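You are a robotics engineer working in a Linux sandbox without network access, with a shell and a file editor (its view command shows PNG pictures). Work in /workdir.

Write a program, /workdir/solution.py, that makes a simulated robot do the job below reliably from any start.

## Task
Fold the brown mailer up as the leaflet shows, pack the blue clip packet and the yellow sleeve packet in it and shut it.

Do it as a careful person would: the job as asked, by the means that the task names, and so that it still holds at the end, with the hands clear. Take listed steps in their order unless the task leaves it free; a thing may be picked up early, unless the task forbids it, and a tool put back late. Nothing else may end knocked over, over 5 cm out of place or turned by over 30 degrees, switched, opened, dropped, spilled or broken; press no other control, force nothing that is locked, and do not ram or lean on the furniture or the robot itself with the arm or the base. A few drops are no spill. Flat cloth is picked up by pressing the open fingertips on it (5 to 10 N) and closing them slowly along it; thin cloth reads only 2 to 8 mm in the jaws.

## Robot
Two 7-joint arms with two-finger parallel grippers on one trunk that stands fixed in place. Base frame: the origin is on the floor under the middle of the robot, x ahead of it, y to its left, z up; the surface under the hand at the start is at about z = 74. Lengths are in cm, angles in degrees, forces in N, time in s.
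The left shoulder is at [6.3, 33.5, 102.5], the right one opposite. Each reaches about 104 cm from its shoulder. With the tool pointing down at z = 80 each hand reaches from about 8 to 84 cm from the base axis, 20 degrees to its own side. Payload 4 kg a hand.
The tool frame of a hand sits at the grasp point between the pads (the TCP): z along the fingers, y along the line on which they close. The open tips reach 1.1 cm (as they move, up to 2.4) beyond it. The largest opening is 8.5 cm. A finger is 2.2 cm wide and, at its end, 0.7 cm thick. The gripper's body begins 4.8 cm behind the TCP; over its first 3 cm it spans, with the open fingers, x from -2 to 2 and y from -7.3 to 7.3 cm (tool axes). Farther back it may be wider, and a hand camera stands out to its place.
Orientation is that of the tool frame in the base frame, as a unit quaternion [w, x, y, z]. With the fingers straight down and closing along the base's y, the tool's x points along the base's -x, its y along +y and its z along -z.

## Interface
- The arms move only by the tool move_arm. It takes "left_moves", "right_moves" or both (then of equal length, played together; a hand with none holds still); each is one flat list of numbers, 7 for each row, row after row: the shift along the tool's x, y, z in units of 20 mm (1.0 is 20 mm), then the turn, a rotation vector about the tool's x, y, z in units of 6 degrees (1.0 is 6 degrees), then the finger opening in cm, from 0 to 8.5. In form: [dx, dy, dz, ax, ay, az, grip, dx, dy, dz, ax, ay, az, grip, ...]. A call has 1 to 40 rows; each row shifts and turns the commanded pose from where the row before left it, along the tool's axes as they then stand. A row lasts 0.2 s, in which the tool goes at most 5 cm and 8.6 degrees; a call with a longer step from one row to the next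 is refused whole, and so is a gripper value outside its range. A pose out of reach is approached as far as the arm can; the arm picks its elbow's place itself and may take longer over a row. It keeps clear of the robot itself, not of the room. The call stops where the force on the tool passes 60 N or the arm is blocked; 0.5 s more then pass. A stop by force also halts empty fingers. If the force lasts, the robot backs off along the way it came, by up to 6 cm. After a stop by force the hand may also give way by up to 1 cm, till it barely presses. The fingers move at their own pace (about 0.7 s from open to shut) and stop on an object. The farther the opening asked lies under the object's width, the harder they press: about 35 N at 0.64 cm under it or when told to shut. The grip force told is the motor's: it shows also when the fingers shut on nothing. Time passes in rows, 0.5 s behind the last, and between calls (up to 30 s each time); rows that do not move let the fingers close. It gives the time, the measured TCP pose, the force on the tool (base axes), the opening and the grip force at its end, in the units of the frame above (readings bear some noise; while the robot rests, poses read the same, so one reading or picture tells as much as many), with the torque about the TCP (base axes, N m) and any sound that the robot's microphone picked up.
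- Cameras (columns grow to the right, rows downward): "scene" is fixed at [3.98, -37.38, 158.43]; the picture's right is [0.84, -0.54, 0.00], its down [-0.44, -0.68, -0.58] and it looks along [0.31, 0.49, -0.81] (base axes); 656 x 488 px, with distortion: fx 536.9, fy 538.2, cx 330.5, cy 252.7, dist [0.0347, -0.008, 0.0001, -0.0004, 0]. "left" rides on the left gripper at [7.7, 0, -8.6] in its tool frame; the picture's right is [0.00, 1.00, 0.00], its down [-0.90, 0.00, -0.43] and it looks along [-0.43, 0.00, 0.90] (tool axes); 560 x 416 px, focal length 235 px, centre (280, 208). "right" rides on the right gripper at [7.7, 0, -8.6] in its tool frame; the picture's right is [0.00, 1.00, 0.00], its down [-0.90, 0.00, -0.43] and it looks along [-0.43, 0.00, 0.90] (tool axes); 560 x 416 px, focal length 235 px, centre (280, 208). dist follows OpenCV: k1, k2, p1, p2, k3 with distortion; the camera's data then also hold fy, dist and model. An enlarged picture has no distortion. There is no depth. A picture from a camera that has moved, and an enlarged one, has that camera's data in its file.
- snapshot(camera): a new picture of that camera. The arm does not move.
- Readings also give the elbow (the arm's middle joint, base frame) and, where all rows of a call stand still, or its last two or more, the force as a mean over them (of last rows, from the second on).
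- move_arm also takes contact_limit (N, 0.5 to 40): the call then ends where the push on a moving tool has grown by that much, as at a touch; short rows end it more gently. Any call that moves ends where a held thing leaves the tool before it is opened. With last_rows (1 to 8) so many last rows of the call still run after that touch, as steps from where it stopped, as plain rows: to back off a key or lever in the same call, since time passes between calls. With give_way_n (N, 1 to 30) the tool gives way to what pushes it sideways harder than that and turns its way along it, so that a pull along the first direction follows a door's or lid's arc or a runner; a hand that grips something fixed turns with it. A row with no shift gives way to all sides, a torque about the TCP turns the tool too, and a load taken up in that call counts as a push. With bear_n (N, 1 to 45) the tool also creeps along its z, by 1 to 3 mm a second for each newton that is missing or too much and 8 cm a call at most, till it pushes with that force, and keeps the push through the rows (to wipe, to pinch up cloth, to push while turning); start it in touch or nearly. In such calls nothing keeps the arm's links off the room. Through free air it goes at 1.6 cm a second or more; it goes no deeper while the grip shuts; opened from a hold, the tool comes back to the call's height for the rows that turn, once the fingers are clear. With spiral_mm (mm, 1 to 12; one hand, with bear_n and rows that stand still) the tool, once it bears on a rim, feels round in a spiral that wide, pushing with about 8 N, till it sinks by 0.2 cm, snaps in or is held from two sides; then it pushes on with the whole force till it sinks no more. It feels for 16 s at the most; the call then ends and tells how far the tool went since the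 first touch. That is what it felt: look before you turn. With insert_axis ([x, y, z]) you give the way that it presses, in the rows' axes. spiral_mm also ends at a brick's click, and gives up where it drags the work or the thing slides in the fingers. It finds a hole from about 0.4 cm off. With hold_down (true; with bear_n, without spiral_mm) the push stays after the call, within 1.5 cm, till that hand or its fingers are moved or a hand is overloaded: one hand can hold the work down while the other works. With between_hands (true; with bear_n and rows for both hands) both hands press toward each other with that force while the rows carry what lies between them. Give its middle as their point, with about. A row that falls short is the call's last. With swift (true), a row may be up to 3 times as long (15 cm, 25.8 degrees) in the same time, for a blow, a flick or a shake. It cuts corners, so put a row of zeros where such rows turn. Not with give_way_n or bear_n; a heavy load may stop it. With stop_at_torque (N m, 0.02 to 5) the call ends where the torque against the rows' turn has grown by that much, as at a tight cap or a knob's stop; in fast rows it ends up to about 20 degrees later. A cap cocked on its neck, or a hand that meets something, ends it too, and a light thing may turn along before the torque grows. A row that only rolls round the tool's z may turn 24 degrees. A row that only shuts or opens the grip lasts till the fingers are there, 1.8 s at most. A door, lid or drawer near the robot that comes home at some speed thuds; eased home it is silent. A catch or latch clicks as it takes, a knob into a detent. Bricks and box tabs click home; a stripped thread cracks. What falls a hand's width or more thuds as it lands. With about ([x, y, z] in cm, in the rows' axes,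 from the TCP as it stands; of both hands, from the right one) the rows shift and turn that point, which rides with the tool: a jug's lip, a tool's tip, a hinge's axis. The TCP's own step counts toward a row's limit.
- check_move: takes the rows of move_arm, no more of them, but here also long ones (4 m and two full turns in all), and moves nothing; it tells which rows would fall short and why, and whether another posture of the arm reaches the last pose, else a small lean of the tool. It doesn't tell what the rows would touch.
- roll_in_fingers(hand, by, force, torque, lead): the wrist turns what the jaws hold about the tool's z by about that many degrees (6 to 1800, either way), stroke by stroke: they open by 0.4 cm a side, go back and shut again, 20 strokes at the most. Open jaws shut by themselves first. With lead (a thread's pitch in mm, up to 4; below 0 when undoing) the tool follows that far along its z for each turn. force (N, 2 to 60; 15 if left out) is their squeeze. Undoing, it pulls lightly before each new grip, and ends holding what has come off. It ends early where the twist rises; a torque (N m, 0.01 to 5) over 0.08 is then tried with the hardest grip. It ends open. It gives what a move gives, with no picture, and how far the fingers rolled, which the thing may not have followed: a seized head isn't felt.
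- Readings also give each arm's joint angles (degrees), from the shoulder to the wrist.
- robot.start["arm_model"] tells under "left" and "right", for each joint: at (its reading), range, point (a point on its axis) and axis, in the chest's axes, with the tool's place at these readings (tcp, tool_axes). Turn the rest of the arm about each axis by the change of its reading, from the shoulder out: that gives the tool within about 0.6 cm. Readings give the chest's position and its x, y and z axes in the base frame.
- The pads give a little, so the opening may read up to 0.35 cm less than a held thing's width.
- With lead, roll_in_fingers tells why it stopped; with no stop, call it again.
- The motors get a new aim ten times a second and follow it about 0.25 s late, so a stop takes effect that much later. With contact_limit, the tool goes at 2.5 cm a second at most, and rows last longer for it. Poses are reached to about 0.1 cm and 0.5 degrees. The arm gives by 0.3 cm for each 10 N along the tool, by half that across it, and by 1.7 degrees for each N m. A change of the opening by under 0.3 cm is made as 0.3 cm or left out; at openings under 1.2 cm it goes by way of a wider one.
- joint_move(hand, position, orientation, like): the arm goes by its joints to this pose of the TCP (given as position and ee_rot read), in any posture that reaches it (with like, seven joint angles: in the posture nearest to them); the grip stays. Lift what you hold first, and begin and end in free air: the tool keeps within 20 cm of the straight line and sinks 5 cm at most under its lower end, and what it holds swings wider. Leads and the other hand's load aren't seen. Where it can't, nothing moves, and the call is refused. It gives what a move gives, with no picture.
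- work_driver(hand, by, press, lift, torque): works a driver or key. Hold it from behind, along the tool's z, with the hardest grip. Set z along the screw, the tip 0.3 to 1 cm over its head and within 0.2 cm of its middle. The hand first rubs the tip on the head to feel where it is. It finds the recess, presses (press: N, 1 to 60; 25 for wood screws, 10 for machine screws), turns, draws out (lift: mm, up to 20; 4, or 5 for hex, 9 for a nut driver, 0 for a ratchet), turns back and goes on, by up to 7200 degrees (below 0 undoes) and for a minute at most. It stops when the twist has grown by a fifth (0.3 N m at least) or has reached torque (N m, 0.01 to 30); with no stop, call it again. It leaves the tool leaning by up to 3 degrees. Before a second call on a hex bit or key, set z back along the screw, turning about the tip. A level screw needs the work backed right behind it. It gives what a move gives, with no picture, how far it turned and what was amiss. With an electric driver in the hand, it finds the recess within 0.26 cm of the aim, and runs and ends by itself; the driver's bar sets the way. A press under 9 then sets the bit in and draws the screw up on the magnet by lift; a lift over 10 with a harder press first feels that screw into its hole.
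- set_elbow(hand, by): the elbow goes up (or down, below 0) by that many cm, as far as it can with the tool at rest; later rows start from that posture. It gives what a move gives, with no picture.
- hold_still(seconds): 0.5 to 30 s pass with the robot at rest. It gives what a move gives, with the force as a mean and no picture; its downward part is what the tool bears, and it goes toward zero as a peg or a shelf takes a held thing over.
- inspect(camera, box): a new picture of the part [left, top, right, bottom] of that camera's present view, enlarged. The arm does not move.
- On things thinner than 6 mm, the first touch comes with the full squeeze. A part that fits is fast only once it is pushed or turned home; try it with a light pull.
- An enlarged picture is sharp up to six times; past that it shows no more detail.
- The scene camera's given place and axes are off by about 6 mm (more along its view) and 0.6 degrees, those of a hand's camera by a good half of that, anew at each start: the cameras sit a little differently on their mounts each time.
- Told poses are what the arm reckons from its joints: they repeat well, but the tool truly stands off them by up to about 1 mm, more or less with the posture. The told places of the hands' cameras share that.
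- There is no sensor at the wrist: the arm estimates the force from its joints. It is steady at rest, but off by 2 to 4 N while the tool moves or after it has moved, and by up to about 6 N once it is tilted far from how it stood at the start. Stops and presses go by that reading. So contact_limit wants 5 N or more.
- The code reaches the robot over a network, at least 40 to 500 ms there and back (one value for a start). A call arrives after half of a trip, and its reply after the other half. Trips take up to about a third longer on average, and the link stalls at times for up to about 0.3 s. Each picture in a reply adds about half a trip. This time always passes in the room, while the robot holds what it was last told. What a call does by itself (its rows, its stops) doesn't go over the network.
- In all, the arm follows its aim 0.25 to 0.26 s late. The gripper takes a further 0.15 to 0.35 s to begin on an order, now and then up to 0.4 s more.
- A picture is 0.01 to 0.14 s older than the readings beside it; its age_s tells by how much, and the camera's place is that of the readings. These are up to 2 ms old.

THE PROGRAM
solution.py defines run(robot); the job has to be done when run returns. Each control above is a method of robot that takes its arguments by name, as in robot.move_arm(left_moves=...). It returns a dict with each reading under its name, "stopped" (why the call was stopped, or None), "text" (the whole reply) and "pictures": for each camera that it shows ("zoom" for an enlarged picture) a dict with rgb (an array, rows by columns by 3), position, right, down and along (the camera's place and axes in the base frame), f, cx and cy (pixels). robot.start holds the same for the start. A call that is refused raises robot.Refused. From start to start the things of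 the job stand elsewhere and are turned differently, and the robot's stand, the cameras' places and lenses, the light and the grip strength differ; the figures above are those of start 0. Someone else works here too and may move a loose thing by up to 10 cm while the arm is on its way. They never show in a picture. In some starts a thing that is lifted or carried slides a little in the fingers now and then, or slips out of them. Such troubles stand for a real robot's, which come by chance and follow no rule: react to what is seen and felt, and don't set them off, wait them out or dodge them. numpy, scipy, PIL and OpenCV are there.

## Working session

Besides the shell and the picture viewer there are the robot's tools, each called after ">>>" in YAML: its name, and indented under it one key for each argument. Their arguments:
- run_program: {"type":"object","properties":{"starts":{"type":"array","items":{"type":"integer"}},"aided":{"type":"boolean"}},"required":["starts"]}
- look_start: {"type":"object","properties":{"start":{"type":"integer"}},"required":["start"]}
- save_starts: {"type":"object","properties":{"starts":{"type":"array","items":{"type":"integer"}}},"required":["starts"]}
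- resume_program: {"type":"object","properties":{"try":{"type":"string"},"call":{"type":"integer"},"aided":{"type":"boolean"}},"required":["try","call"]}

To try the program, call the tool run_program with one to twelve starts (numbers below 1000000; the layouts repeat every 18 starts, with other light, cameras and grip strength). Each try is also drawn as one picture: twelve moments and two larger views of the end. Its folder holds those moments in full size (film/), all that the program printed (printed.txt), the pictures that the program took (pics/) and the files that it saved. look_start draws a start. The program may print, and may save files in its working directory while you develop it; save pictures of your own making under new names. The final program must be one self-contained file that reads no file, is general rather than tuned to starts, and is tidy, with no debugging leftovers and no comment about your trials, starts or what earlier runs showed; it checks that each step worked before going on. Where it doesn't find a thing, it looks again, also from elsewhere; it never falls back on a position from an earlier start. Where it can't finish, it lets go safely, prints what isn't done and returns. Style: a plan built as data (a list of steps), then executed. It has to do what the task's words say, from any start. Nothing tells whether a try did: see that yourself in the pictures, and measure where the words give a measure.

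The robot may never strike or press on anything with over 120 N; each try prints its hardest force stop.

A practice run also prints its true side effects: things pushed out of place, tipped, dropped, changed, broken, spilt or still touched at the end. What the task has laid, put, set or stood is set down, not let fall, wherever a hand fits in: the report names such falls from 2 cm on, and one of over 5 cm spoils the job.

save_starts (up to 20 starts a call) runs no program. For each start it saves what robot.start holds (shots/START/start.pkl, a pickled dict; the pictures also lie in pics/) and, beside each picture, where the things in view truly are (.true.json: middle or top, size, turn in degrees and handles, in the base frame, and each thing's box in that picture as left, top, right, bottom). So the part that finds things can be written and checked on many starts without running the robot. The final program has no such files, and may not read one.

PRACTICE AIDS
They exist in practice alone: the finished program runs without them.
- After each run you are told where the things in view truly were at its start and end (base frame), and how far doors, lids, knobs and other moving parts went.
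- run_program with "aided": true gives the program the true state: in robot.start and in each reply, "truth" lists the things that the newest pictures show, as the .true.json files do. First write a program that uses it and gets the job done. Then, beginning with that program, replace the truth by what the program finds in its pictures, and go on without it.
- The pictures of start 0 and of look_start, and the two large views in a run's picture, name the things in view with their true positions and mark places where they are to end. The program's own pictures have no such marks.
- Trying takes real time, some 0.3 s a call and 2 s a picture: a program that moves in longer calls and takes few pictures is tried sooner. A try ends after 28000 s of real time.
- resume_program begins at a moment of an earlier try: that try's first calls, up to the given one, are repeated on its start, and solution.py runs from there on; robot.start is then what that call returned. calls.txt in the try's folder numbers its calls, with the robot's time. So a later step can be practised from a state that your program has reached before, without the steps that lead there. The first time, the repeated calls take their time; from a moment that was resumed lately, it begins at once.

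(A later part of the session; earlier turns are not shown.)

```bash
cd /workdir && wc -l src/* dev/*.py && cat src/1_geometry* src/2_card* src/3_hands*
```

```text
  148 src/1_geometry.py
   84 src/2_card.py
  147 src/3_hands.py
    5 src/4_eyes.py
   88 src/5_place.py
  104 src/6_job.py
  384 src/7_steps.py
   84 src/8_plan.py
  120 dev/base.py
   14 dev/e1.py
   15 dev/e2.py
   18 dev/e3.py
   31 dev/e4.py
   21 dev/e5.py
   22 dev/e6.py
   22 dev/e7.py
  113 dev/f1.py
   48 dev/f2.py
   31 dev/kin.py
   16 dev/m.py
   38 dev/model.py
   22 dev/mont.py
   82 dev/off.py
  117 dev/overlay.py
   40 dev/prim.py
   20 dev/rect.py
    3 dev/tail.py
 1837 total
"""Folds a flat mailer blank into a box, packs the two packets in it and shuts it.

Lengths are in cm, angles in degrees, forces in N. Work on the mailer is laid out in its own frame:
the origin is on the table under the middle of its base, u points to the lid, v to the left, z up.
"""
import re
from collections import namedtuple
from functools import partial

import cv2
import numpy as np
from scipy.spatial.transform import Rotation

X, Y, Z = np.eye(3)
TABLE = 74.0
SIDES = {'left': 1, 'right': -1}


class Mishap(Exception):
    """A step cannot go on as it was planned."""


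# ---------------------------------------------------------------------------------------------------
# Geometry

def cos(angle):
    return np.cos(np.radians(angle))


def sin(angle):
    return np.sin(np.radians(angle))


def unit(vector):
    return np.asarray(vector, float) / np.linalg.norm(vector)


def wrapped(angle, period=360):
    return (angle + period / 2) % period - period / 2


def rot(axis, angle):
    """The matrix of a turn about a unit axis."""
    x, y, z = axis
    cross = np.array([[0, -z, y], [z, 0, -x], [-y, x, 0]])
    return np.eye(3) + sin(angle) * cross + (1 - cos(angle)) * cross @ cross


def turn_between(first, second):
    """The rotation vector that takes one set of axes to another, in the axes of the first."""
    return np.degrees(Rotation.from_matrix(first.T @ second).as_rotvec())


def blend(first, second, share):
    return first @ Rotation.from_rotvec(np.radians(turn_between(first, second)) * share).as_matrix()


def lean(azimuth, tilt):
    """The direction that leans from the vertical toward an azimuth."""
    return np.array([sin(tilt) * cos(azimuth), sin(tilt) * sin(azimuth), cos(tilt)])


def slope(angle):
    """The direction that rises from u, seen from the mailer's right side."""
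    return np.array([cos(angle), 0, sin(angle)])


def aim(to_wrist, to_camera):
    """Tool axes, from the direction of the wrist and the side that the camera is on."""
    z = -unit(to_wrist)
    x = unit(to_camera - z * (z @ to_camera))
    return np.column_stack([x, np.cross(z, x), z])


def overhang(grip):
    """How far the fingertips stand beyond the TCP at an opening."""
    return np.sqrt(5.75 ** 2 - (grip / 2 - 0.57) ** 2) - 3.32


class Pose:
    """The point midway between the fingertips, the tool's axes and the opening."""

    def __init__(self, tip, axes, grip=0.0):
        self.tip, self.axes, self.grip = np.array(tip, float), axes, float(grip)

    @property
    def tcp(self):
        return self.tip - self.axes[:, 2] * overhang(self.grip)

    @property
    def wrist(self):
        return self.tcp - self.axes[:, 2] * 31

    def moved(self, u, v, z):
        return Pose(self.tip + [u, v, z], self.axes, self.grip)

    def raised(self, height):
        return self.moved(0, 0, height)

    def backed(self, distance):
        return self.moved(*(-distance * self.axes[:, 2]))

    def opened(self, grip):
        return Pose(self.tip, self.axes, grip)

    def toward(self, other, share):
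        return Pose(self.tip + (other.tip - self.tip) * share, blend(self.axes, other.axes, share),
                    self.grip + (other.grip - self.grip) * share)


class Frame:
    """A place and heading on a level surface."""

    def __init__(self, x=0.0, y=0.0, yaw=0.0, z=TABLE):
        self.x, self.y, self.yaw, self.z = x, y, yaw, z

    @property
    def origin(self):
        return np.array([self.x, self.y, self.z])

    @property
    def axes(self):
        return rot(Z, self.yaw)

    def to_base(self, points):
        return np.asarray(points) @ self.axes.T + self.origin

    def from_base(self, points):
        return (points - self.origin) @ self.axes

    def pose_to_base(self, pose):
        return Pose(self.to_base(pose.tip), self.axes @ pose.axes, pose.grip)

    def pose_from_base(self, pose):
        return Pose(self.from_base(pose.tip), self.axes.T @ pose.axes, pose.grip)

    def toward(self, other, share):
        return Frame(self.x + (other.x - self.x) * share, self.y + (other.y - self.y) * share,
                     self.yaw + (other.yaw - self.yaw) * share, self.z)

    def copy(self):
        return Frame(self.x, self.y, self.yaw, self.z)

    def distance(self, other):
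        return np.hypot(self.x - other.x, self.y - other.y)


BASE = Frame(z=0.0)


# ---------------------------------------------------------------------------------------------------
# The things of the job

CARD = 0.28
Panel = namedtuple('Panel', 'parent hinge axis outline')
Box = namedtuple('Box', 'length width height')
PACKETS = {'blue': Box(8.2, 5.0, 1.7), 'yellow': Box(7.8, 4.6, 1.7)}
BOARD = Box(15.0, 22.0, 1.4)


def blank_panels():
    """The panels of the flat blank, each after the one that it hangs on."""
    def across(half):
        return half + [(u, -v) for u, v in half[::-1]]

    def along(half):
        return half + [(-u, v) for u, v in half[::-1]]

    notch = [(-11.05 + 1.05 * cos(a), 1.05 * sin(a)) for a in (90, 60, 30, 5)]
    corner = [(23.95 + 2.3 * sin(a), 4.9 + 2.3 * cos(a)) for a in (0, 22, 45, 68, 90)]
    ear = [(5.46, 8.48), (5.46, 12.85), (5.85, 13.22), (9.2, 13.22), (10.65, 10.75), (10.85, 8.48)]
    wing = [(11.4, 7.7), (11.55, 8.6), (12, 9.6), (12.85, 10.6), (14, 11.6), (15.5, 12.62),
            (18.65, 12.62), (20.35, 7.7)]
    panels = {
        'base': Panel(None, None, None, across([(-5.16, 8.83), (5.16, 8.83)])),
        'front': Panel('base', (-5.16, 0), Y, across([(-5.16, 8.5), (-11.05, 8.5)] + notch)),
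        'back': Panel('base', (5.16, 0), -Y, across([(5.16, 8.5), (11.06, 8.5)])),
        'lid': Panel('back', (11.06, 0), -Y, across([(11.06, 7.7), (21.02, 7.7)])),
        'flap': Panel('lid', (21.02, 0), -Y, across([(21.02, 7.2)] + corner)),
    }
    for side, sign in SIDES.items():
        for name, parent, outline in (
                ('front ear', 'front', [(-u, v) for u, v in ear]),
                ('back ear', 'back', ear),
                ('wing', 'lid', wing),
                ('outer', 'base', along([(5.28, 8.83), (5.28, 14.74)])),
                ('top', f'{side} outer', along([(4.87, 14.74), (4.87, 15.41)])),
                ('inner', f'{side} top', along([(4.85, 15.41), (4.58, 21.12), (0.95, 21.12), (0.8, 21.42)]))):
            panels[f'{side} {name}'] = Panel(parent, (0, sign * outline[0][1]), sign * X,
                                             [(u, sign * v) for u, v in outline])
    return panels


PANELS = blank_panels()
CREASES = [name for name in PANELS if name != 'base']


def folded(angles):
    """Each panel's turn and shift from the flat blank, for the given angles of the creases."""
    places = {'base': (np.eye(3), np.zeros(3))}
    for name in CREASES:
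        panel = PANELS[name]
        axes, shift = places[panel.parent]
        hinge = np.array([*panel.hinge, CARD / 2])
        fold = rot(panel.axis, angles.get(name, 0))
        places[name] = (axes @ fold, axes @ (hinge - fold @ hinge) + shift)
    return places


def outside(panel, angles, u, v):
    """Where a point of the blank's underside has gone, and the normal there."""
    axes, shift = folded(angles)[panel]
    return axes @ [u, v, 0] + shift, -axes[:, 2]


class Mailer(Frame):
    """Where the mailer lies and how far each crease is folded."""

    def __init__(self):
        super().__init__()
        self.angles = dict.fromkeys(CREASES, 0.0)

    def put_at(self, frame):
        self.x, self.y, self.yaw = frame.x, frame.y, frame.yaw

    @property
    def lid_hinge(self):
        return np.array([5.16, 0, CARD / 2]) + 5.9 * slope(self.angles['back'])

    @property
    def lid_slope(self):
        return self.angles['back'] + self.angles['lid']


# ---------------------------------------------------------------------------------------------------
# The hands

OPEN = 8.5
FINGER_WIDTH, FINGER_END = 2.2, 0.7
CAMERA_PLACE = np.array([7.7, 0, -8.6])
SHOULDERS = {side: np.array([6.3, 33.5 * sign, 102.5]) for side, sign in SIDES.items()}
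ELBOW_OUT = {'left': [-70, 32, -82, 110, 2, 60, -5], 'right': [-20, 38, -70, 94, 12, 50, 140]}


class Slip(Mishap):
    """What was held has left the fingers."""


class Link:
    """Calls the robot and keeps its latest readings."""

    def __init__(self, robot):
        self.robot = robot
        self.readings = dict(robot.start)

    def call(self, control, **arguments):
        try:
            reply = getattr(self.robot, control)(**arguments)
        except self.robot.Refused as refusal:
            raise Mishap(f'{control} was refused: {refusal}') from refusal
        self.readings.update(reply)
        return reply


class Hand:
    """One arm. Poses are given in the mailer's frame unless another frame is named."""

    def __init__(self, link, name, mailer):
        self.link, self.name, self.sign, self.mailer = link, name, SIDES[name], mailer
        self.target = self.measured()

    def reading(self, what):
        return self.link.readings[f'{self.name}_{what}']

    def measured(self):
        w, x, y, z = self.reading('ee_rot')
        axes = Rotation.from_quat([x, y, z, w]).as_matrix()
        grip = np.clip(self.reading('grip_width'), 0, OPEN)
        return Pose(self.reading('position') + axes[:, 2] * overhang(grip), axes, grip)

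    def settle(self):
        """Takes the measured pose as the one that the next rows start from."""
        now, grip = self.measured(), self.target.grip
        self.target = Pose(now.tcp + now.axes[:, 2] * overhang(grip), now.axes, grip)

    @property
    def pose(self):
        return self.mailer.pose_from_base(self.target)

    def go(self, *poses, frame=None, step=4.2, turn=8.2, wait=0, carrying=False, **options):
        """Moves through poses in rows of at most `step` and `turn`. Tells whether it met a contact limit."""
        path = self._path([(frame or self.mailer).pose_to_base(pose) for pose in poses], step, turn)
        path += path[-1:] * wait
        while path:
            reply = self.link.call('move_arm', **{f'{self.name}_moves': self._rows(path[:40])}, **options)
            why = reply['stopped']
            if why and 'left the tool' in why:
                row = int(re.search(r'row (\d+)', why).group(1))
                self.target = path[row - 1]
                self.settle()
                if carrying:
                    raise Slip(f'the {self.name} hand lost what it held')
                path = self._path(path[row - 1:], step, turn)
                continue
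            self.target, path = path[:40][-1], path[40:]
            short = np.linalg.norm(self.measured().tcp - self.target.tcp) > 2.5
            if why or short or 'bear_n' in options:
                self.settle()
            if why and 'contact_limit' in options:
                return True
            if why or short and 'bear_n' not in options:
                raise Mishap(f'the {self.name} hand stopped: {why or "it fell short"}')
        return False

    def _path(self, poses, step, turn):
        path, last = [], self.target
        for pose in poses:
            need = max(np.linalg.norm(pose.tcp - last.tcp) / step, np.linalg.norm(pose.tip - last.tip) / step,
                       np.linalg.norm(turn_between(last.axes, pose.axes)) / turn,
                       abs(pose.grip - last.grip) / 2.2)
            count = max(1, int(np.ceil(need - 1e-6)))
            path += [last.toward(pose, (i + 1) / count) for i in range(count)]
            last = pose
        return path

    def _rows(self, path):
        rows, last = [], self.target
        for pose in path:
            rows += [*last.axes.T @ (pose.tcp - last.tcp) / 2, *turn_between(last.axes, pose.axes) / 6,
                     np.clip(pose.grip, 0, OPEN)]
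            last = pose
        return [float(number) for number in rows]

    def press(self, direction, force, rows, **options):
        self.go(self.pose, wait=rows, bear_n=force, insert_axis=list(self.pose.axes.T @ direction), **options)

    @property
    def elbow_swing(self):
        """How far the elbow has swung from above the arm toward its own side."""
        shoulder = SHOULDERS[self.name]
        arm, elbow = unit(self.measured().wrist - shoulder), self.reading('elbow') - shoulder
        up = unit(Z - arm * arm[2])
        return self.sign * np.degrees(np.arctan2(elbow @ np.cross(up, arm), elbow @ up))

    def swing_to(self, pose):
        """Goes to a pose of the base frame by the joints, with the elbow out to its own side."""
        x, y, z, w = Rotation.from_matrix(pose.axes).as_quat()
        self.link.call('joint_move', hand=self.name, position=list(pose.tcp), orientation=[w, x, y, z],
                       like=ELBOW_OUT[self.name])
        self.target = self.measured()


def placing(point, at, axes, grip=0.0):
    """The pose that has a point of the tool (counted from the fingertips) at a place."""
    return Pose(at - axes @ point, axes, grip)


def touching(point, normal, axes, grip=0.0, finger=0):
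    """The pose that has the shut fingertips, or the tip of one finger (+1 or -1), on a face."""
    span = finger * (grip / 2 + np.array([0, FINGER_END])) if finger else (-FINGER_END, FINGER_END)
    corners = np.array([(x * FINGER_WIDTH / 2, y, 0) for x in (-1, 1) for y in span])
    middle = corners.mean(0)
    clearance = (-(corners - middle) @ axes.T @ normal).max()
    return placing(middle, point + normal * clearance, axes, grip)


def viewpoint(eye, target, to_camera):
    """The pose whose camera, at `eye`, has the target in the part of its view that the fingers leave clear."""
    axes = aim(np.subtract(eye, target), to_camera) @ rot(Y, 10)
    return Pose(eye + axes @ (overhang(OPEN) * Z - CAMERA_PLACE), axes, OPEN)


def strain(side, wrist, margin=0.0):
    """How far places of a wrist lie outside the room in which its arm works well."""
    reach = np.linalg.norm(wrist - SHOULDERS[side], axis=-1)
    other = SHOULDERS['left' if side == 'right' else 'right']
    apart = np.linalg.norm((wrist - other)[..., :2], axis=-1)
    return sum(np.maximum(0, excess + margin)
               for excess in (29 - reach, reach - 68, 21 - apart, 5 - wrist[..., 0]))
```

```bash
cd /workdir && cat src/4_eyes.py src/5_place.py src/6_job.py src/8_plan.py
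```

```text
class Eyes:
    def __init__(self, link, hands, mailer):
        self.link, self.hands, self.mailer = link, hands, mailer


# ---------------------------------------------------------------------------------------------------
# Where on the table to work

Room = namedtuple('Room', 'footprint depth wrists')


def rim(outlines):
    """Points along closed outlines, a few cm apart."""
    points = []
    for outline in outlines:
        for first, second in zip(outline, outline[1:] + outline[:1]):
            count = int(np.hypot(*np.subtract(second, first)) / 2.5) + 1
            points += list(np.linspace(first, second, count, endpoint=False))
    return np.column_stack([points, np.zeros(len(points))])


def rectangle(u, v):
    return [(u, v), (-u, v), (-u, -v), (u, -v)]


def on_both_sides(wrists):
    return {side: np.array(wrists) * [1, sign, 1] for side, sign in SIDES.items()}


FLAT = rim([panel.outline for panel in PANELS.values()])

# For each stage: the table that it covers, its extent along u, and the far places of the wrists.
ROOM_FOR_WALLS = Room(FLAT, (-11.0, 26.3), {
    'left': np.array([(6, 0, 33), (17, 13, 33), (17, 40, 18), (24, 36, 22)]),
    'right': np.array([(-10, 0, 33), (-24, 0, 32)])})
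ROOM_FOR_SIDES = Room(rim([rectangle(5.3, 24)]), (-8.0, 17.0), on_both_sides(
    [(-13.5, 39, 19), (13.5, 39, 19), (0, 8, 40), (0, 42, 28)]))
ROOM_FOR_LID = Room(rim([rectangle(7, 12)]), (-8.0, 18.0), {
    'left': np.array([(13, 40, 19), (0, 18, 38)]),
    'right': np.array([(13, -40, 19), (0, -2, 48)])})


class Site:
    """The free table: the strip between its edge and the leaflet that the flat blank took up, less the board."""

    def __init__(self):
        self.near, self.far = np.inf, -np.inf
        self.board = None

    def include(self, blank):
        x = blank.to_base(FLAT)[:, 0]
        self.near, self.far = min(self.near, x.min()), max(self.far, x.max())

    def gap_to_board(self, points):
        beyond = np.abs(self.board.from_base(points)[:, :2]) - [BOARD.length / 2, BOARD.width / 2]
        return (np.linalg.norm(np.maximum(beyond, 0), axis=1) + np.minimum(beyond.max(1), 0)).min()

    def hindrance(self, room, frame, margin=0.0):
        """By how many cm in all the room falls short if the mailer lies at this place."""
        front, back = frame.to_base([(u, 0, 0) for u in room.depth])[:, 0]
        total = 3 * max(0, 0.5 + margin - self.gap_to_board(frame.to_base(room.footprint)))
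        total += 2 * max(0, self.near + margin / 4 - front) + 2 * max(0, back - self.far + margin / 4)
        for side, wrists in room.wrists.items():
            wrists = frame.to_base(wrists)
            total += strain(side, wrists, margin).max() + max(0, wrists[:, 0].max() + margin - self.far - 2)
        return total

    def best_place(self, room, now):
        def cost(frame):
            return (self.hindrance(room, frame, margin=2.0) + 0.02 * frame.distance(now)
                    + 0.03 * abs(frame.yaw - 6))

        places = [Frame(x, y, yaw) for x in np.arange(self.near + 8, self.far - 14, 1.5)
                  for y in np.arange(6, 32, 2.0) for yaw in range(-6, 27, 4)]
        return min(places, key=cost)

    def suits(self, room, now):
        here = self.hindrance(room, now)
        return here < 0.5 or here < self.hindrance(room, self.best_place(room, now)) + 1.5

    def route(self, room, now, goal):
        """Places on the way to the goal, bowed to the left as far as it takes to pass the board."""
        shares = np.linspace(0, 1, 9)[1:]
        ends = min(self.gap_to_board(frame.to_base(room.footprint)) for frame in (now, goal))
        for bow in range(8):
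            route = [now.toward(goal, share) for share in shares]
            for frame, share in zip(route, shares):
                frame.y += bow * sin(180 * share)
            if min(self.gap_to_board(frame.to_base(room.footprint)) for frame in route) > min(ends, 1) - 0.3:
                break
        return route


# ---------------------------------------------------------------------------------------------------
# The job's state, and the moves that several steps share

class Job:
    def __init__(self, robot):
        self.link = Link(robot)
        self.mailer = Mailer()
        self.hands = {side: Hand(self.link, side, self.mailer) for side in SIDES}
        self.left, self.right = self.hands['left'], self.hands['right']
        self.eyes = Eyes(self.link, self.hands, self.mailer)
        self.site = Site()
        self.packets = {}
        self.achieved = set()

    def other(self, hand):
        return self.right if hand is self.left else self.left

    def lookout(self, hand):
        """The pose in the base frame, above and beside the mailer, from which a hand's camera watches it."""
        frame = Frame(self.mailer.x, self.mailer.y, np.clip(self.mailer.yaw, -5, 15))
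        poses = [frame.pose_to_base(viewpoint((5 * hand.sign - 1 + du, (23 + dv) * hand.sign, 34), (3, 0, 5),
                                              hand.sign * X))
                 for du, dv in ((0, 0), (-5, 0), (5, 0), (-10, 0), (-10, 4))]
        return min(poses, key=lambda pose: strain(hand.name, pose.wrist))

    def rest(self, *hands):
        for hand in hands:
            hand.go(self.lookout(hand), frame=BASE, wait=1)
            hand.settle()
            if not 20 < hand.elbow_swing < 70:
                hand.swing_to(self.lookout(hand))

    def withdraw(self):
        """Lets go of the card and takes both hands back the way they point, the one that bears less first."""
        for hand in sorted(self.hands.values(), key=lambda hand: hand.reading('force')[2]):
            try:
                hand.settle()
                if hand.pose.tip[2] < 22:
                    if hand.reading('grip_width') > 0.15:
                        hand.go(hand.pose.opened(min(OPEN, hand.reading('grip_width') + 1.5)), wait=2)
                    clear = hand.pose.backed(10)
                    hand.go(clear, clear.raised(max(0, 22 - clear.tip[2])), step=2)
                    hand.settle()
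                self.rest(hand)
            except Mishap as mishap:
                print(f'While drawing back: {mishap}')

    def confirm(self, hand):
        """Looks with a hand's camera; the mailer has to be about where the step took it to be."""
        before = self.mailer.copy()
        self.eyes.track([hand])
        if self.mailer.distance(before) > 1.5 or abs(self.mailer.yaw - before.yaw) > 5:
            raise Mishap('the mailer has moved')


def pin(job, hand, u, v, axes, force, grip=OPEN, swerve=0.0):
    """Presses a flat panel to the table and keeps it pressed. `swerve` keeps the way down clear of a wall."""
    pose = touching(np.array([u, v, CARD + 0.3]), Z, axes).opened(grip)
    hand.go(pose.moved(swerve, 0, 9), pose.moved(swerve, 0, 0.3), pose)
    hand.press(-Z, force, 2, hold_down=True)
    job.confirm(job.other(hand))


def unpin(job, hand, swerve=0.0):
    hand.go(hand.pose.raised(2.2), wait=1)
    hand.settle()
    hand.go(hand.pose.moved(swerve, 0, 0), hand.pose.moved(swerve, 0, 11))
    job.rest(hand)


def pry(hand, edge, outward, lead, axes, grip, rise, depth, end, yaw=8, tilt=45, dig=0.35):
    """Gets a fingertip under the free edge of a flat panel.

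    One finger runs into the edge and lifts it by friction; the hand then swings the other one under it.
    `lead` is +1 if the first finger is the left one, seen from the panel. `end` is how far in and how
    high the tips finish.
    """
    along = np.cross(Z, outward) * lead
    half = grip / 2 + FINGER_END
    first = np.array([-np.sign(axes[:, 0] @ outward) * FINGER_WIDTH / 2, np.sign(axes[:, 1] @ along) * half, 0])
    second = first * [1, -1, 1]
    roll = np.degrees(np.arcsin((rise - 0.15) / (2 * half)))

    def turned(swing, rolled, leaned):
        return rot(np.cross(Z, outward), leaned) @ rot(Z, swing * lead) @ rot(outward, rolled * lead) @ axes

    def by_first(inward, height, rolled):
        return placing(first, edge - outward * inward + Z * height + along * half, turned(yaw, rolled, 0), grip)

    def by_second(inward, height, rolled, leaned, swing=-yaw):
        return placing(second, edge - outward * inward + Z * height - along * half * cos(roll),
                       turned(swing, rolled, leaned), grip)

    hand.go(by_first(-0.9, 6, 0), by_first(-0.9, 1.5, 0), wait=1)
    hand.settle()
    hand.go(by_first(-0.9, 0.4, 0), by_first(-0.7, -dig, 0), step=1)
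    hand.go(by_first(depth, -dig, 0), by_first(depth, -dig, 0), by_first(depth, rise * 0.4, roll * 0.4),
            by_first(depth + 0.1, rise, roll), step=0.6, turn=5)
    hand.go(by_second(depth + 0.1, 0.15, roll, 0), turn=5)
    hand.go(by_second(depth + 0.3, 0.85, roll / 2, tilt / 3), by_second(depth * 0.6 + 0.9, 1.45, 0, tilt * 2 / 3),
            step=0.6, turn=4)
    hand.go(by_second(*end, 0, tilt, 0), step=0.8, turn=5)


# ---------------------------------------------------------------------------------------------------
# The plan

Step = namedtuple('Step', 'name act done creases tries', defaults=((), 3))


def achieved(what):
    return lambda job: what in job.achieved


def has_room(room):
    return lambda job: job.site.suits(room, job.mailer)


def folded_to(ranges):
    return lambda job: all(low <= job.mailer.angles[crease] <= high for crease, (low, high) in ranges.items())


def folding(name, act, ranges, also=(), tries=3):
    """A step that is done once the creases are seen within their ranges."""
    return Step(name, act, folded_to(ranges), (*ranges, *also), tries)


def walls_are_ready(job):
    return 'walls righted' in job.achieved or min(job.mailer.angles[wall] for wall in ('front', 'back')) >= 85


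def build_plan():
    plan = [
        Step('find the blank', find_blank, achieved('blank')),
        Step('find the packets', find_board, achieved('board')),
        Step('lay the blank straight', slide_blank, has_room(ROOM_FOR_WALLS), tries=5),
        Step('adjust the cameras', calibrate, achieved('cameras')),
        folding('raise the front wall', raise_front, {'front': (76, 100)}),
        folding('raise the back wall', raise_back, {'back': (76, 100)}, also=('lid', 'left wing'), tries=4),
        Step('make room for the sides', partial(move_mailer, room=ROOM_FOR_SIDES), has_room(ROOM_FOR_SIDES)),
    ]
    plan += [folding(f'fold the {side} ears in', partial(fold_ears, side=side),
                     {f'{side} {wall} ear': (80, 125) for wall in ('front', 'back')}) for side in SIDES]
    plan += [Step('set the walls upright', right_walls, walls_are_ready)]
    plan += [folding(f'roll the {side} side in', partial(roll_side, side=side),
                     {f'{side} outer': (84, 96), f'{side} top': (70, 110), f'{side} inner': (70, 110)})
             for side in SIDES]
    plan += [
        Step('make room for the lid', partial(move_mailer, room=ROOM_FOR_LID), has_room(ROOM_FOR_LID)),
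        folding('fold the left wing', partial(fold_wing, side='left'), {'left wing': (90, 125)}),
        folding('fold the flap', fold_flap, {'flap': (40, 80)}),
        folding('fold the right wing', partial(fold_wing, side='right'), {'right wing': (90, 125)}),
    ]
    plan += [Step(f'pack the {colour} packet', partial(pack, colour=colour), achieved(colour), tries=5)
             for colour in PACKETS]
    plan += [folding('shut the lid', shut, {'lid': (86, 100)}, also=('flap',))]
    return plan


def carry_out(job, step):
    """Does a step until the cameras show it done. Tells whether they do."""
    for _ in range(step.tries):
        if step.done(job):
            return True
        try:
            step.act(job)
        except Mishap as mishap:
            print(f'Could not {step.name} this time: {mishap}')
            job.withdraw()
        job.eyes.track(job.hands.values(), step.creases)
    return step.done(job)


def run(robot):
    job, plan = Job(robot), build_plan()
    for index, step in enumerate(plan):
        try:
            done = carry_out(job, step)
        except Mishap as mishap:
            print(f'Could not {step.name}: {mishap}')
            done = False
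        if not done:
            job.withdraw()
            print('Not done: ' + '; '.join(left.name for left in plan[index:]))
            return
    print('The mailer is folded, packed and shut.')
```

```bash
cd /workdir && cat src/7_steps.py
```

```text
# ---------------------------------------------------------------------------------------------------
# The steps

def find_blank(job):
    job.eyes.search()
    for hand in job.hands.values():
        hand.swing_to(job.lookout(hand))
    job.rest(job.left, job.right)
    job.site.include(job.mailer)
    job.achieved.add('blank')


def find_board(job):
    job.site.board, job.packets = job.eyes.survey_board()
    job.rest(job.right)
    job.achieved.add('board')


def slide_blank(job):
    """Drags the flat blank by two fingertips on its right inner wall."""
    hand, mailer = job.right, job.mailer
    job.site.include(mailer)
    route = job.site.route(ROOM_FOR_WALLS, mailer, job.site.best_place(ROOM_FOR_WALLS, mailer))
    pose = Pose((0, -18.2, CARD), aim(Z, Y), 6.8)
    hand.go(pose.raised(7), pose.raised(0.3))
    hand.press(-Z, 12, 2)
    pose = hand.pose
    hand.go(*[frame.pose_to_base(pose) for frame in route], frame=BASE, step=1.2, turn=3, bear_n=12)
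    mailer.put_at(route[-1])
    hand.go(hand.pose.raised(8))
    job.rest(hand, job.left)


def calibrate(job):
    job.eyes.calibrate(job.rest)
    job.achieved.add('cameras')


def raise_front(job):
    """The crease springs back by nearly half, so the wall is folded almost flat onto the base."""
    hand, mailer = job.right, job.mailer
    pin(job, job.left, 2.9, 0, aim(lean(0, 6), X), 33)
    tilt = next((t for t in (45, 40, 35, 30)
                 if not strain('right', mailer.to_base([-8.5, 0, 2.6] + 33.4 * lean(180, t)))), 28)

    def behind(angle):
        axes = aim(lean(180, min(tilt, np.interp(angle, (90, 150), (42, 28)))), -X)
        return touching(*outside('front', {'front': angle}, -9.7, 0), axes).opened(6)

    aside = Pose((-13, -16, 16), aim(lean(-120, 15), -X), 6)
    hand.go(aside)
    if mailer.angles['front'] < 50:
        pry(hand, np.array([-11.05, 0, 0]), -X, -1, aim(Z, -X), 6, 1.1, 1.3, (2.6, 2.6), tilt=tilt)
    else:
        hand.go(behind(45).raised(10), behind(45))
    hand.go(*map(behind, (60, 75, 90, 105, 120, 135, 145, 155)), step=1.5)
    hand.press(slope(-70), 24, 12)
    hand.go(*map(behind, (150, 140, 120, 100, 80, 70)), behind(70).moved(-4, 0, 8), step=1.5)
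    hand.settle()
    hand.go(aside)
    mailer.angles['front'] = 88
    job.rest(hand)
    unpin(job, job.left)


def raise_back(job):
    """Lifts the lid by its left wing, walks down to the back wall and folds that almost flat."""
    hand, mailer = job.left, job.mailer

    def axes_at(angle):
        if angle > 80:
            return blend(aim([0.45, 0.65, 0.62], Z), aim([0.42, 0.35, 0.83], X), min(1, (angle - 80) / 25))
        if angle > 60:
            return blend(axes_at(60), aim([0.45, 0.65, 0.62], Z), (angle - 60) / 20)
        rise, swing = (np.interp(angle, (0, 15, 45, 60), values) for values in ((25, 20, 3, -8), (0, 10, 35, 38)))
        return rot(-Y, angle) @ aim(lean(90 - swing, 90 - rise), Z)

    def behind(back, lid, u, v):
        return touching(*outside('lid' if u > 11.06 else 'back', {'back': back, 'lid': lid}, u, v), axes_at(back))

    pin(job, job.right, -2.3, 0, aim(lean(180, 14), -X), 35, swerve=1.2)
    if mailer.angles['back'] < 45:
        pry(hand, np.array([17.07, 12.62, 0]), Y, 1, aim(Z, -Y), 0, 0.65, 1.3, (3.0, 1.9), yaw=12, dig=0.6)
        hand.go(*[placing(X * FINGER_WIDTH / 2, np.array([17.07, v, z]), axes_at(0))
                  for v, z in ((9.4, 2.3), (8.8, 2.9), (7.6, 2.4), (5.8, 2.4))], step=0.7)
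        hand.go(behind(15, 5, 17, 5.8), behind(30, 6, 16.5, 5.8), behind(45, 6, 16, 5.8), behind(60, 6, 15.5, 5.8),
                step=1.5)
    else:
        beside = behind(45, -25, 15.5, 18)
        hand.go(beside.raised(12), beside, behind(45, -25, 15.5, 5.8), behind(60, 6, 15.5, 5.8))
    hand.go(behind(80, 5, 15, 5.2), behind(95, 0, 14.5, 4.2), behind(105, -3, 12.5, 3.2), step=2)
    hand.go(*[behind(angle, 0, 9.4, v) for angle, v in ((110, 3), (120, 2), (135, 1), (150, 1))], step=1.5)
    hand.press(slope(-110), 34, 28)
    last = behind(110, 0, 9.4, 1)
    hand.go(behind(140, 0, 9.4, 1), behind(120, 0, 9.4, 1), last.moved(4, 0, 5), last.moved(8, 5, 13),
            last.moved(8, 17, 14), step=1.5)
    hand.settle()
    mailer.angles.update(back=88, lid=-30)
    job.rest(hand)
    unpin(job, job.right, swerve=1.2)


def move_mailer(job, room):
    """Slides the mailer along by its front wall."""
    hand, mailer = job.right, job.mailer
    route = job.site.route(room, mailer, job.site.best_place(room, mailer))
    pose = Pose((-5.16 - 3.5 * cos(mailer.angles['front']), -3, 2.6), aim(Z, Y), 4.5)
    hand.go(pose.raised(9), pose)
    hand.go(pose.opened(0), wait=2)
    hand.go(*[frame.pose_to_base(pose.opened(0)) for frame in route], frame=BASE, step=1.5, turn=3, wait=1)
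    mailer.put_at(route[-1])
    hand.go(pose, pose, pose, pose.raised(9))
    job.rest(hand, job.left)


def fold_ear(job, hand, end):
    """Folds the ear at the front (-1) or back (+1) flat against its wall."""
    side = hand.sign
    wall = 'back' if end > 0 else 'front'
    ear = f'{hand.name} {wall} ear'

    def axes_at(angle):
        return aim(lean(side * (90 + end * np.interp(angle, (0, 90, 165), (-5, 0, 15))), 58), Z)

    def behind(angle):
        along = np.array([-end * sin(angle), side * cos(angle), 0])
        normal = np.array([end * cos(angle), side * sin(angle), 0])
        return touching(np.array([end * 5.16, side * 8.48, 1.6]) + 3.6 * along + normal * CARD / 2, normal,
                        axes_at(angle))

    beside = Pose((end * 11, side * 10.6, 1.7), axes_at(0))
    hand.go(beside.moved(0, side * 7, 6), beside.moved(0, side * 5, 1.5), beside)
    hand.go(*map(behind, (*range(0, 172, 15), 172)), step=1.2, wait=2)
    job.link.call('hold_still', seconds=5)
    hand.go(*map(behind, (150, 130, 110, 90, 75)), behind(75).moved(0, side * 6, 5), step=1.5)
    job.mailer.angles[ear] = 95


def pin_side(job, hand):
    pin(job, hand, 0, hand.sign * 15.5, aim(Z, hand.sign * X), 30)


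def fold_ears(job, side):
    hand = job.hands[side]
    pin_side(job, job.other(hand))
    hand.go(Pose((0, hand.sign * 20, 12), aim(lean(hand.sign * 90, 58), Z)))
    for end, wall in ((1, 'back'), (-1, 'front')):
        if not ear_is_in(job.mailer, f'{side} {wall} ear'):
            fold_ear(job, hand, end)
    job.rest(hand)
    unpin(job, job.other(hand))


def ear_is_in(mailer, ear):
    return mailer.angles[ear] > 80


def wall_is_upright(mailer, wall):
    return 85 <= mailer.angles[wall] <= 92


def right_walls(job):
    """Pushes a wall that leans outward a little past upright, so that it springs back to the top of its range."""
    hand, mailer = job.right, job.mailer
    pin_side(job, job.left)
    hand.go(Pose((0, -20, 12), aim(lean(-90, 58), Z)))
    for end, wall in ((-1, 'front'), (1, 'back')):
        if mailer.angles[wall] < 85:
            axes = aim(lean(end * 5 - 90, 64), Z)

            def behind(angle, v):
                return touching(np.array([end * (5.3 + 3 * cos(angle)), v, 3]), end * X, axes)

            hand.go(behind(45, -17).raised(6), behind(45, -11).raised(0.5), behind(45, -7))
            hand.go(behind(96, -7), step=0.5, wait=2)
            hand.go(behind(50, -7), behind(50, -11).raised(0.5), behind(50, -17).raised(7), step=2)
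    job.rest(hand)
    unpin(job, job.left)
    job.achieved.add('walls righted')


def roll_side(job, side):
    """Raises an outer wall, rolls the inner wall over the ears and presses its tab into the slot."""
    hand = job.hands[side]
    holder, sign = job.other(hand), hand.sign

    def on_inner(outer, top, both, depth):
        angles = {f'{side} outer': outer, f'{side} top': top, f'{side} inner': both - top}
        return outside(f'{side} inner', angles, 0, sign * (15.41 + depth))

    def astride(tilt):
        return rot(Y, -8 if sign > 0 else 0) @ aim(lean(sign * 90, tilt), sign * X)

    def over(top, both, depth, tilt, grip=None):
        """One finger is on the inner wall; the other one keeps the outer wall upright."""
        point, normal = on_inner(90, top, both, depth)
        return touching(point, normal, astride(tilt), grip or (9.0 - sign * point[1]) / cos(tilt), finger=1)

    pin(job, holder, 0, -sign * 4.5, aim(lean(-sign * 90, 10), lean(90 - 20 * (sign > 0), 90)), 35, grip=0)
    hand.go(Pose((0, sign * 23, 12), aim(Z, Y), 5))
    pry(hand, np.array([0, sign * 21.12, 0]), sign * Y, sign, aim(Z, Y), 5, 1.1, 1.4, (2.4, 2.6), tilt=40)
    lifting = aim(lean(sign * 90, 45), Y)
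    hand.go(*[touching(*on_inner(angle, 8, 15, 3.9), lifting).opened(grip)
              for angle, grip in ((25, 5), (40, 5), (55, 5), (70, 0), (85, 0))],
            touching(*on_inner(90, 10, 20, 3.9), astride(45)), step=2)
    hand.go(over(24, 40, 3.9, 38, 2.5), over(40, 65, 3.9, 28, 5.2), over(55, 90, 3.9, 20, 5.2), step=1.5)
    for stage in ((65, 110, 3.7, 16), (80, 118, 2.2, 16), (94, 122, 1.0, 16), (92, 140, 1.8, 12),
                  (90, 148, 3.3, 5), (90, 152, 5, 0), (88, 162, 5, 0), (78, 170, 5, 0), (70, 178, 5, 0)):
        hand.go(over(*stage), step=0.5, wait=1)
    squeeze = hand.pose
    hand.go(squeeze.opened(0.6), wait=3)
    job.squeezed = hand.reading('grip_width')
    hand.go(squeeze.opened(1.3), wait=3)
    hand.go(squeeze.opened(3), wait=3)
    on_top = Pose((0, sign * 8.4, 6.5), astride(0))
    hand.go(squeeze.opened(3).raised(7), on_top.raised(2), wait=2)
    hand.settle()
    hand.go(on_top)
    hand.press(-Z, 30, 5)
    hand.go(hand.pose.raised(5), hand.pose.moved(0, sign * 10, 9))
    hand.settle()
    job.mailer.angles.update({f'{side} outer': 90, f'{side} top': 93, f'{side} inner': 86, 'front': 90, 'back': 90,
                              f'{side} front ear': 90, f'{side} back ear': 90})
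    job.rest(hand)
    unpin(job, holder)


def grasp_right_wall(job):
    pose = Pose((-1.55, -8.5, 2.8), aim(lean(180, 10), -X), 4.5)
    job.right.go(pose.backed(9.5), pose)
    job.right.go(pose.opened(0), wait=2)
    job.confirm(job.left)


def release_right_wall(job):
    pose = job.right.pose.opened(4.5)
    job.right.go(pose, pose, pose, pose.backed(9))
    job.rest(job.right)


def pin_left_wall(job):
    """Bears on the top of the left wall, which keeps the hand clear of the lid."""
    pose = placing(-X * FINGER_WIDTH / 2, np.array([0, 8.45, 6.35]), aim(lean(90, 16), Y), 7)
    job.left.go(pose.moved(0, 2, 7), pose.raised(1.5), wait=1)
    job.left.settle()
    job.left.go(pose.raised(0.2))
    job.left.press(-Z, 35, 2, hold_down=True)
    job.confirm(job.right)


def fold_wing(job, side):
    """One finger sweeps the wing round; both then squeeze it against the lid."""
    hand, mailer = job.hands[side], job.mailer
    sign = hand.sign
    if side == 'left':
        grasp_right_wall(job)
    else:
        pin_left_wall(job)
    hinge, rest = mailer.lid_hinge, mailer.lid_slope

    def jaws(swing, out, front, rear):
        """`front` and `rear` are how far the fingers stand before the lid, which has swung along."""
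        lid = rest + swing
        grip = max(0, front - FINGER_END - rear)
        tip = hinge + 5.2 * slope(lid) + (front - FINGER_END - grip / 2) * slope(lid + 90) + sign * (7.7 + out) * Y
        return Pose(tip, aim(sign * Y * cos(16) + slope(lid) * sin(16), slope(lid)), grip)

    behind = jaws(0, 3, -1.3, 0)
    hand.go(Pose((6, sign * 22, 15), aim(lean(sign * 90, 60), slope(rest))), behind.backed(6), behind, wait=1)
    hand.settle()
    hand.go(*[jaws(swing, 3.3 * cos(wing) + 0.4 * sin(wing), 3.3 * sin(wing) - 0.14, -1.8 - swing * 0.08)
              for wing, swing in ((0, 0), (15, 10), (30, 18), (45, 22), (60, 21), (75, 16))],
            jaws(8, 0.3, 3.4, -2.2), jaws(0, -1.4, 3.4, -1.5), jaws(0, -3.1, 3.2, -1), jaws(0, -3.2, 1.5, -0.15),
            step=0.6, turn=3, wait=2)
    job.link.call('hold_still', seconds=6)
    hand.go(jaws(0, -3.1, 3.2, -1), jaws(0, -1.4, 4.2, -1.5), jaws(0, 0.3, 4.4, -1.5), jaws(0, 2.8, 4.4, -1.5),
            jaws(0, 9, 4.4, -1.5).raised(3), step=1)
    mailer.angles[f'{side} wing'] = 102
    job.rest(hand)
    if side == 'left':
        release_right_wall(job)
    else:
        unpin(job, job.left)


def fold_flap(job):
    """Pinches the flap from the side and rolls the wrist."""
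    hand, mailer = job.right, job.mailer
    pin_left_wall(job)
    hinge, lid, now = mailer.lid_hinge, mailer.lid_slope, mailer.angles['flap']

    def on_flap(angle, out, grip):
        along = slope(lid + angle)
        return Pose(hinge + 9.96 * slope(lid) + 3 * along - out * Y, aim(along * sin(14) - Y * cos(14), along), grip)

    hand.go(Pose((6, -22, 20), aim(lean(-90, 60), slope(lid)), 4), on_flap(now, 15, 4), on_flap(now, 4.2, 4), wait=1)
    hand.settle()
    hand.go(on_flap(now, 4.2, 0), wait=2)
    hand.go(*[on_flap(angle, 4.2, 0) for angle in (30, 60, 85, 106) if angle > now], wait=2)
    hand.go(on_flap(85, 4.2, 0), on_flap(62, 4.2, 0))
    hand.go(*[on_flap(62, 4.2, 3.5)] * 3, on_flap(62, 16, 3.5))
    mailer.angles['flap'] = 52
    job.rest(hand)
    unpin(job, job.left)


def pack(job, colour):
    """Takes a packet across its width and sets it down in the middle of the tray."""
    hand, mailer, size = job.right, job.mailer, PACKETS[colour]
    for _ in range(4):
        packet = job.packets[colour]
        packet.yaw = 150 + wrapped(packet.yaw - 150, 180)
        grasp = Pose((0, 0, 0.35), aim(Z, X), size.width + 2.6)
        hand.go(grasp.raised(8), frame=packet, wait=1)
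        hand.settle()
        job.packets[colour] = job.eyes.find_packet(colour, hand, packet)
        if packet.distance(job.packets[colour]) < 1.5 and abs(wrapped(packet.yaw - job.packets[colour].yaw, 180)) < 8:
            break
    else:
        raise Mishap(f'the {colour} packet does not lie still')
    packet = job.packets[colour]
    packet.yaw = 150 + wrapped(packet.yaw - 150, 180)
    hand.go(grasp.raised(3), grasp, frame=packet, step=2)
    held = grasp.opened(size.width - 0.6)
    hand.go(held, frame=packet, wait=4)
    if abs(hand.reading('grip_width') - size.width) > 0.5:
        raise Mishap(f'the {colour} packet is not in the fingers')
    floor = CARD + sum(PACKETS[other].height for other in PACKETS if other in job.achieved)
    inside = Pose((0.1, 0, floor + 0.35), aim(Z, -X), held.grip)
    hand.go(held.raised(3), frame=packet, step=1.5, carrying=True)
    hand.go(Pose((-1, -15, 8.2), inside.axes, held.grip), Pose((0.1, 0, 8.2), inside.axes, held.grip),
            step=2.5, carrying=True)
    hand.go(inside.raised(0.8), step=1.5, carrying=True)
    hand.go(inside.raised(-0.4), step=0.4, contact_limit=6, carrying=True)
    loose = hand.pose.opened(size.width + 1.4)
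    hand.go(loose, wait=3)
    hand.go(loose.raised(11))
    job.rest(hand)
    job.achieved.add(colour)


def shut(job):
    """Swings the lid over by its flap, tucks the flap in behind the front wall and presses the lid home."""
    hand, mailer = job.right, job.mailer
    pin_left_wall(job)
    hinge = mailer.lid_hinge - 0.5 * Y

    def axes_at(angle, aside):
        return aim(slope(angle) * cos(aside) - Y * sin(aside), Y)

    def on_flap(lid, flap):
        normal = slope(lid + flap - 90)
        return hinge + 9.96 * slope(lid) + 3.25 * slope(lid + flap) + normal * CARD / 2, normal

    def pushing(lid, flap, aside):
        return touching(*on_flap(lid, flap), axes_at(100, aside), 4.6, finger=-1)

    def spanning(lid, flap, tool):
        """One fingertip bends the flap while the other one rests on the lid."""
        point, normal = on_flap(lid, flap)[0], slope(lid - 90)
        grip = (0.2 - (point - hinge) @ normal) / (slope(tool - 90) @ normal)
        return placing(-Y * grip / 2, point, axes_at(tool, 3), grip)

    def on_lid(lid, along, tool, grip):
        return placing(Y * grip / 2, hinge + along * slope(lid) + 0.2 * slope(lid - 90), axes_at(tool, 3), grip)

    lid, flap = mailer.lid_slope, mailer.angles['flap']
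    behind = pushing(lid, flap, 20).moved(*1.5 * on_flap(lid, flap)[1])
    hand.go(Pose((5, -12, 26), behind.axes, behind.grip), behind.raised(5), behind, wait=1)
    hand.settle()
    hand.go(*[pushing(*stage) for stage in ((60, 62, 20), (80, 70, 18), (100, 72, 15), (118, 74, 10), (130, 82, 5))
              if stage[0] > lid], step=1, turn=5)
    for stage in ((133, 100, 101), (133, 121, 104), (142, 120, 108), (150, 117, 112), (157, 112, 113)):
        hand.go(spanning(*stage), step=0.7, turn=4)
    for stage in ((158, 5.8, 108, 6), (163, 6.2, 97, 8), (172, 6.5, 90, OPEN), (184, 6.5, 86, OPEN)):
        hand.go(on_lid(*stage), step=1, turn=5)
    job.link.call('hold_still', seconds=10)
    hand.go(hand.pose.raised(1), step=0.5)
    hand.go(hand.pose.raised(9))
    mailer.angles.update(lid=91, flap=88)
    job.rest(hand)
    unpin(job, job.left)
```

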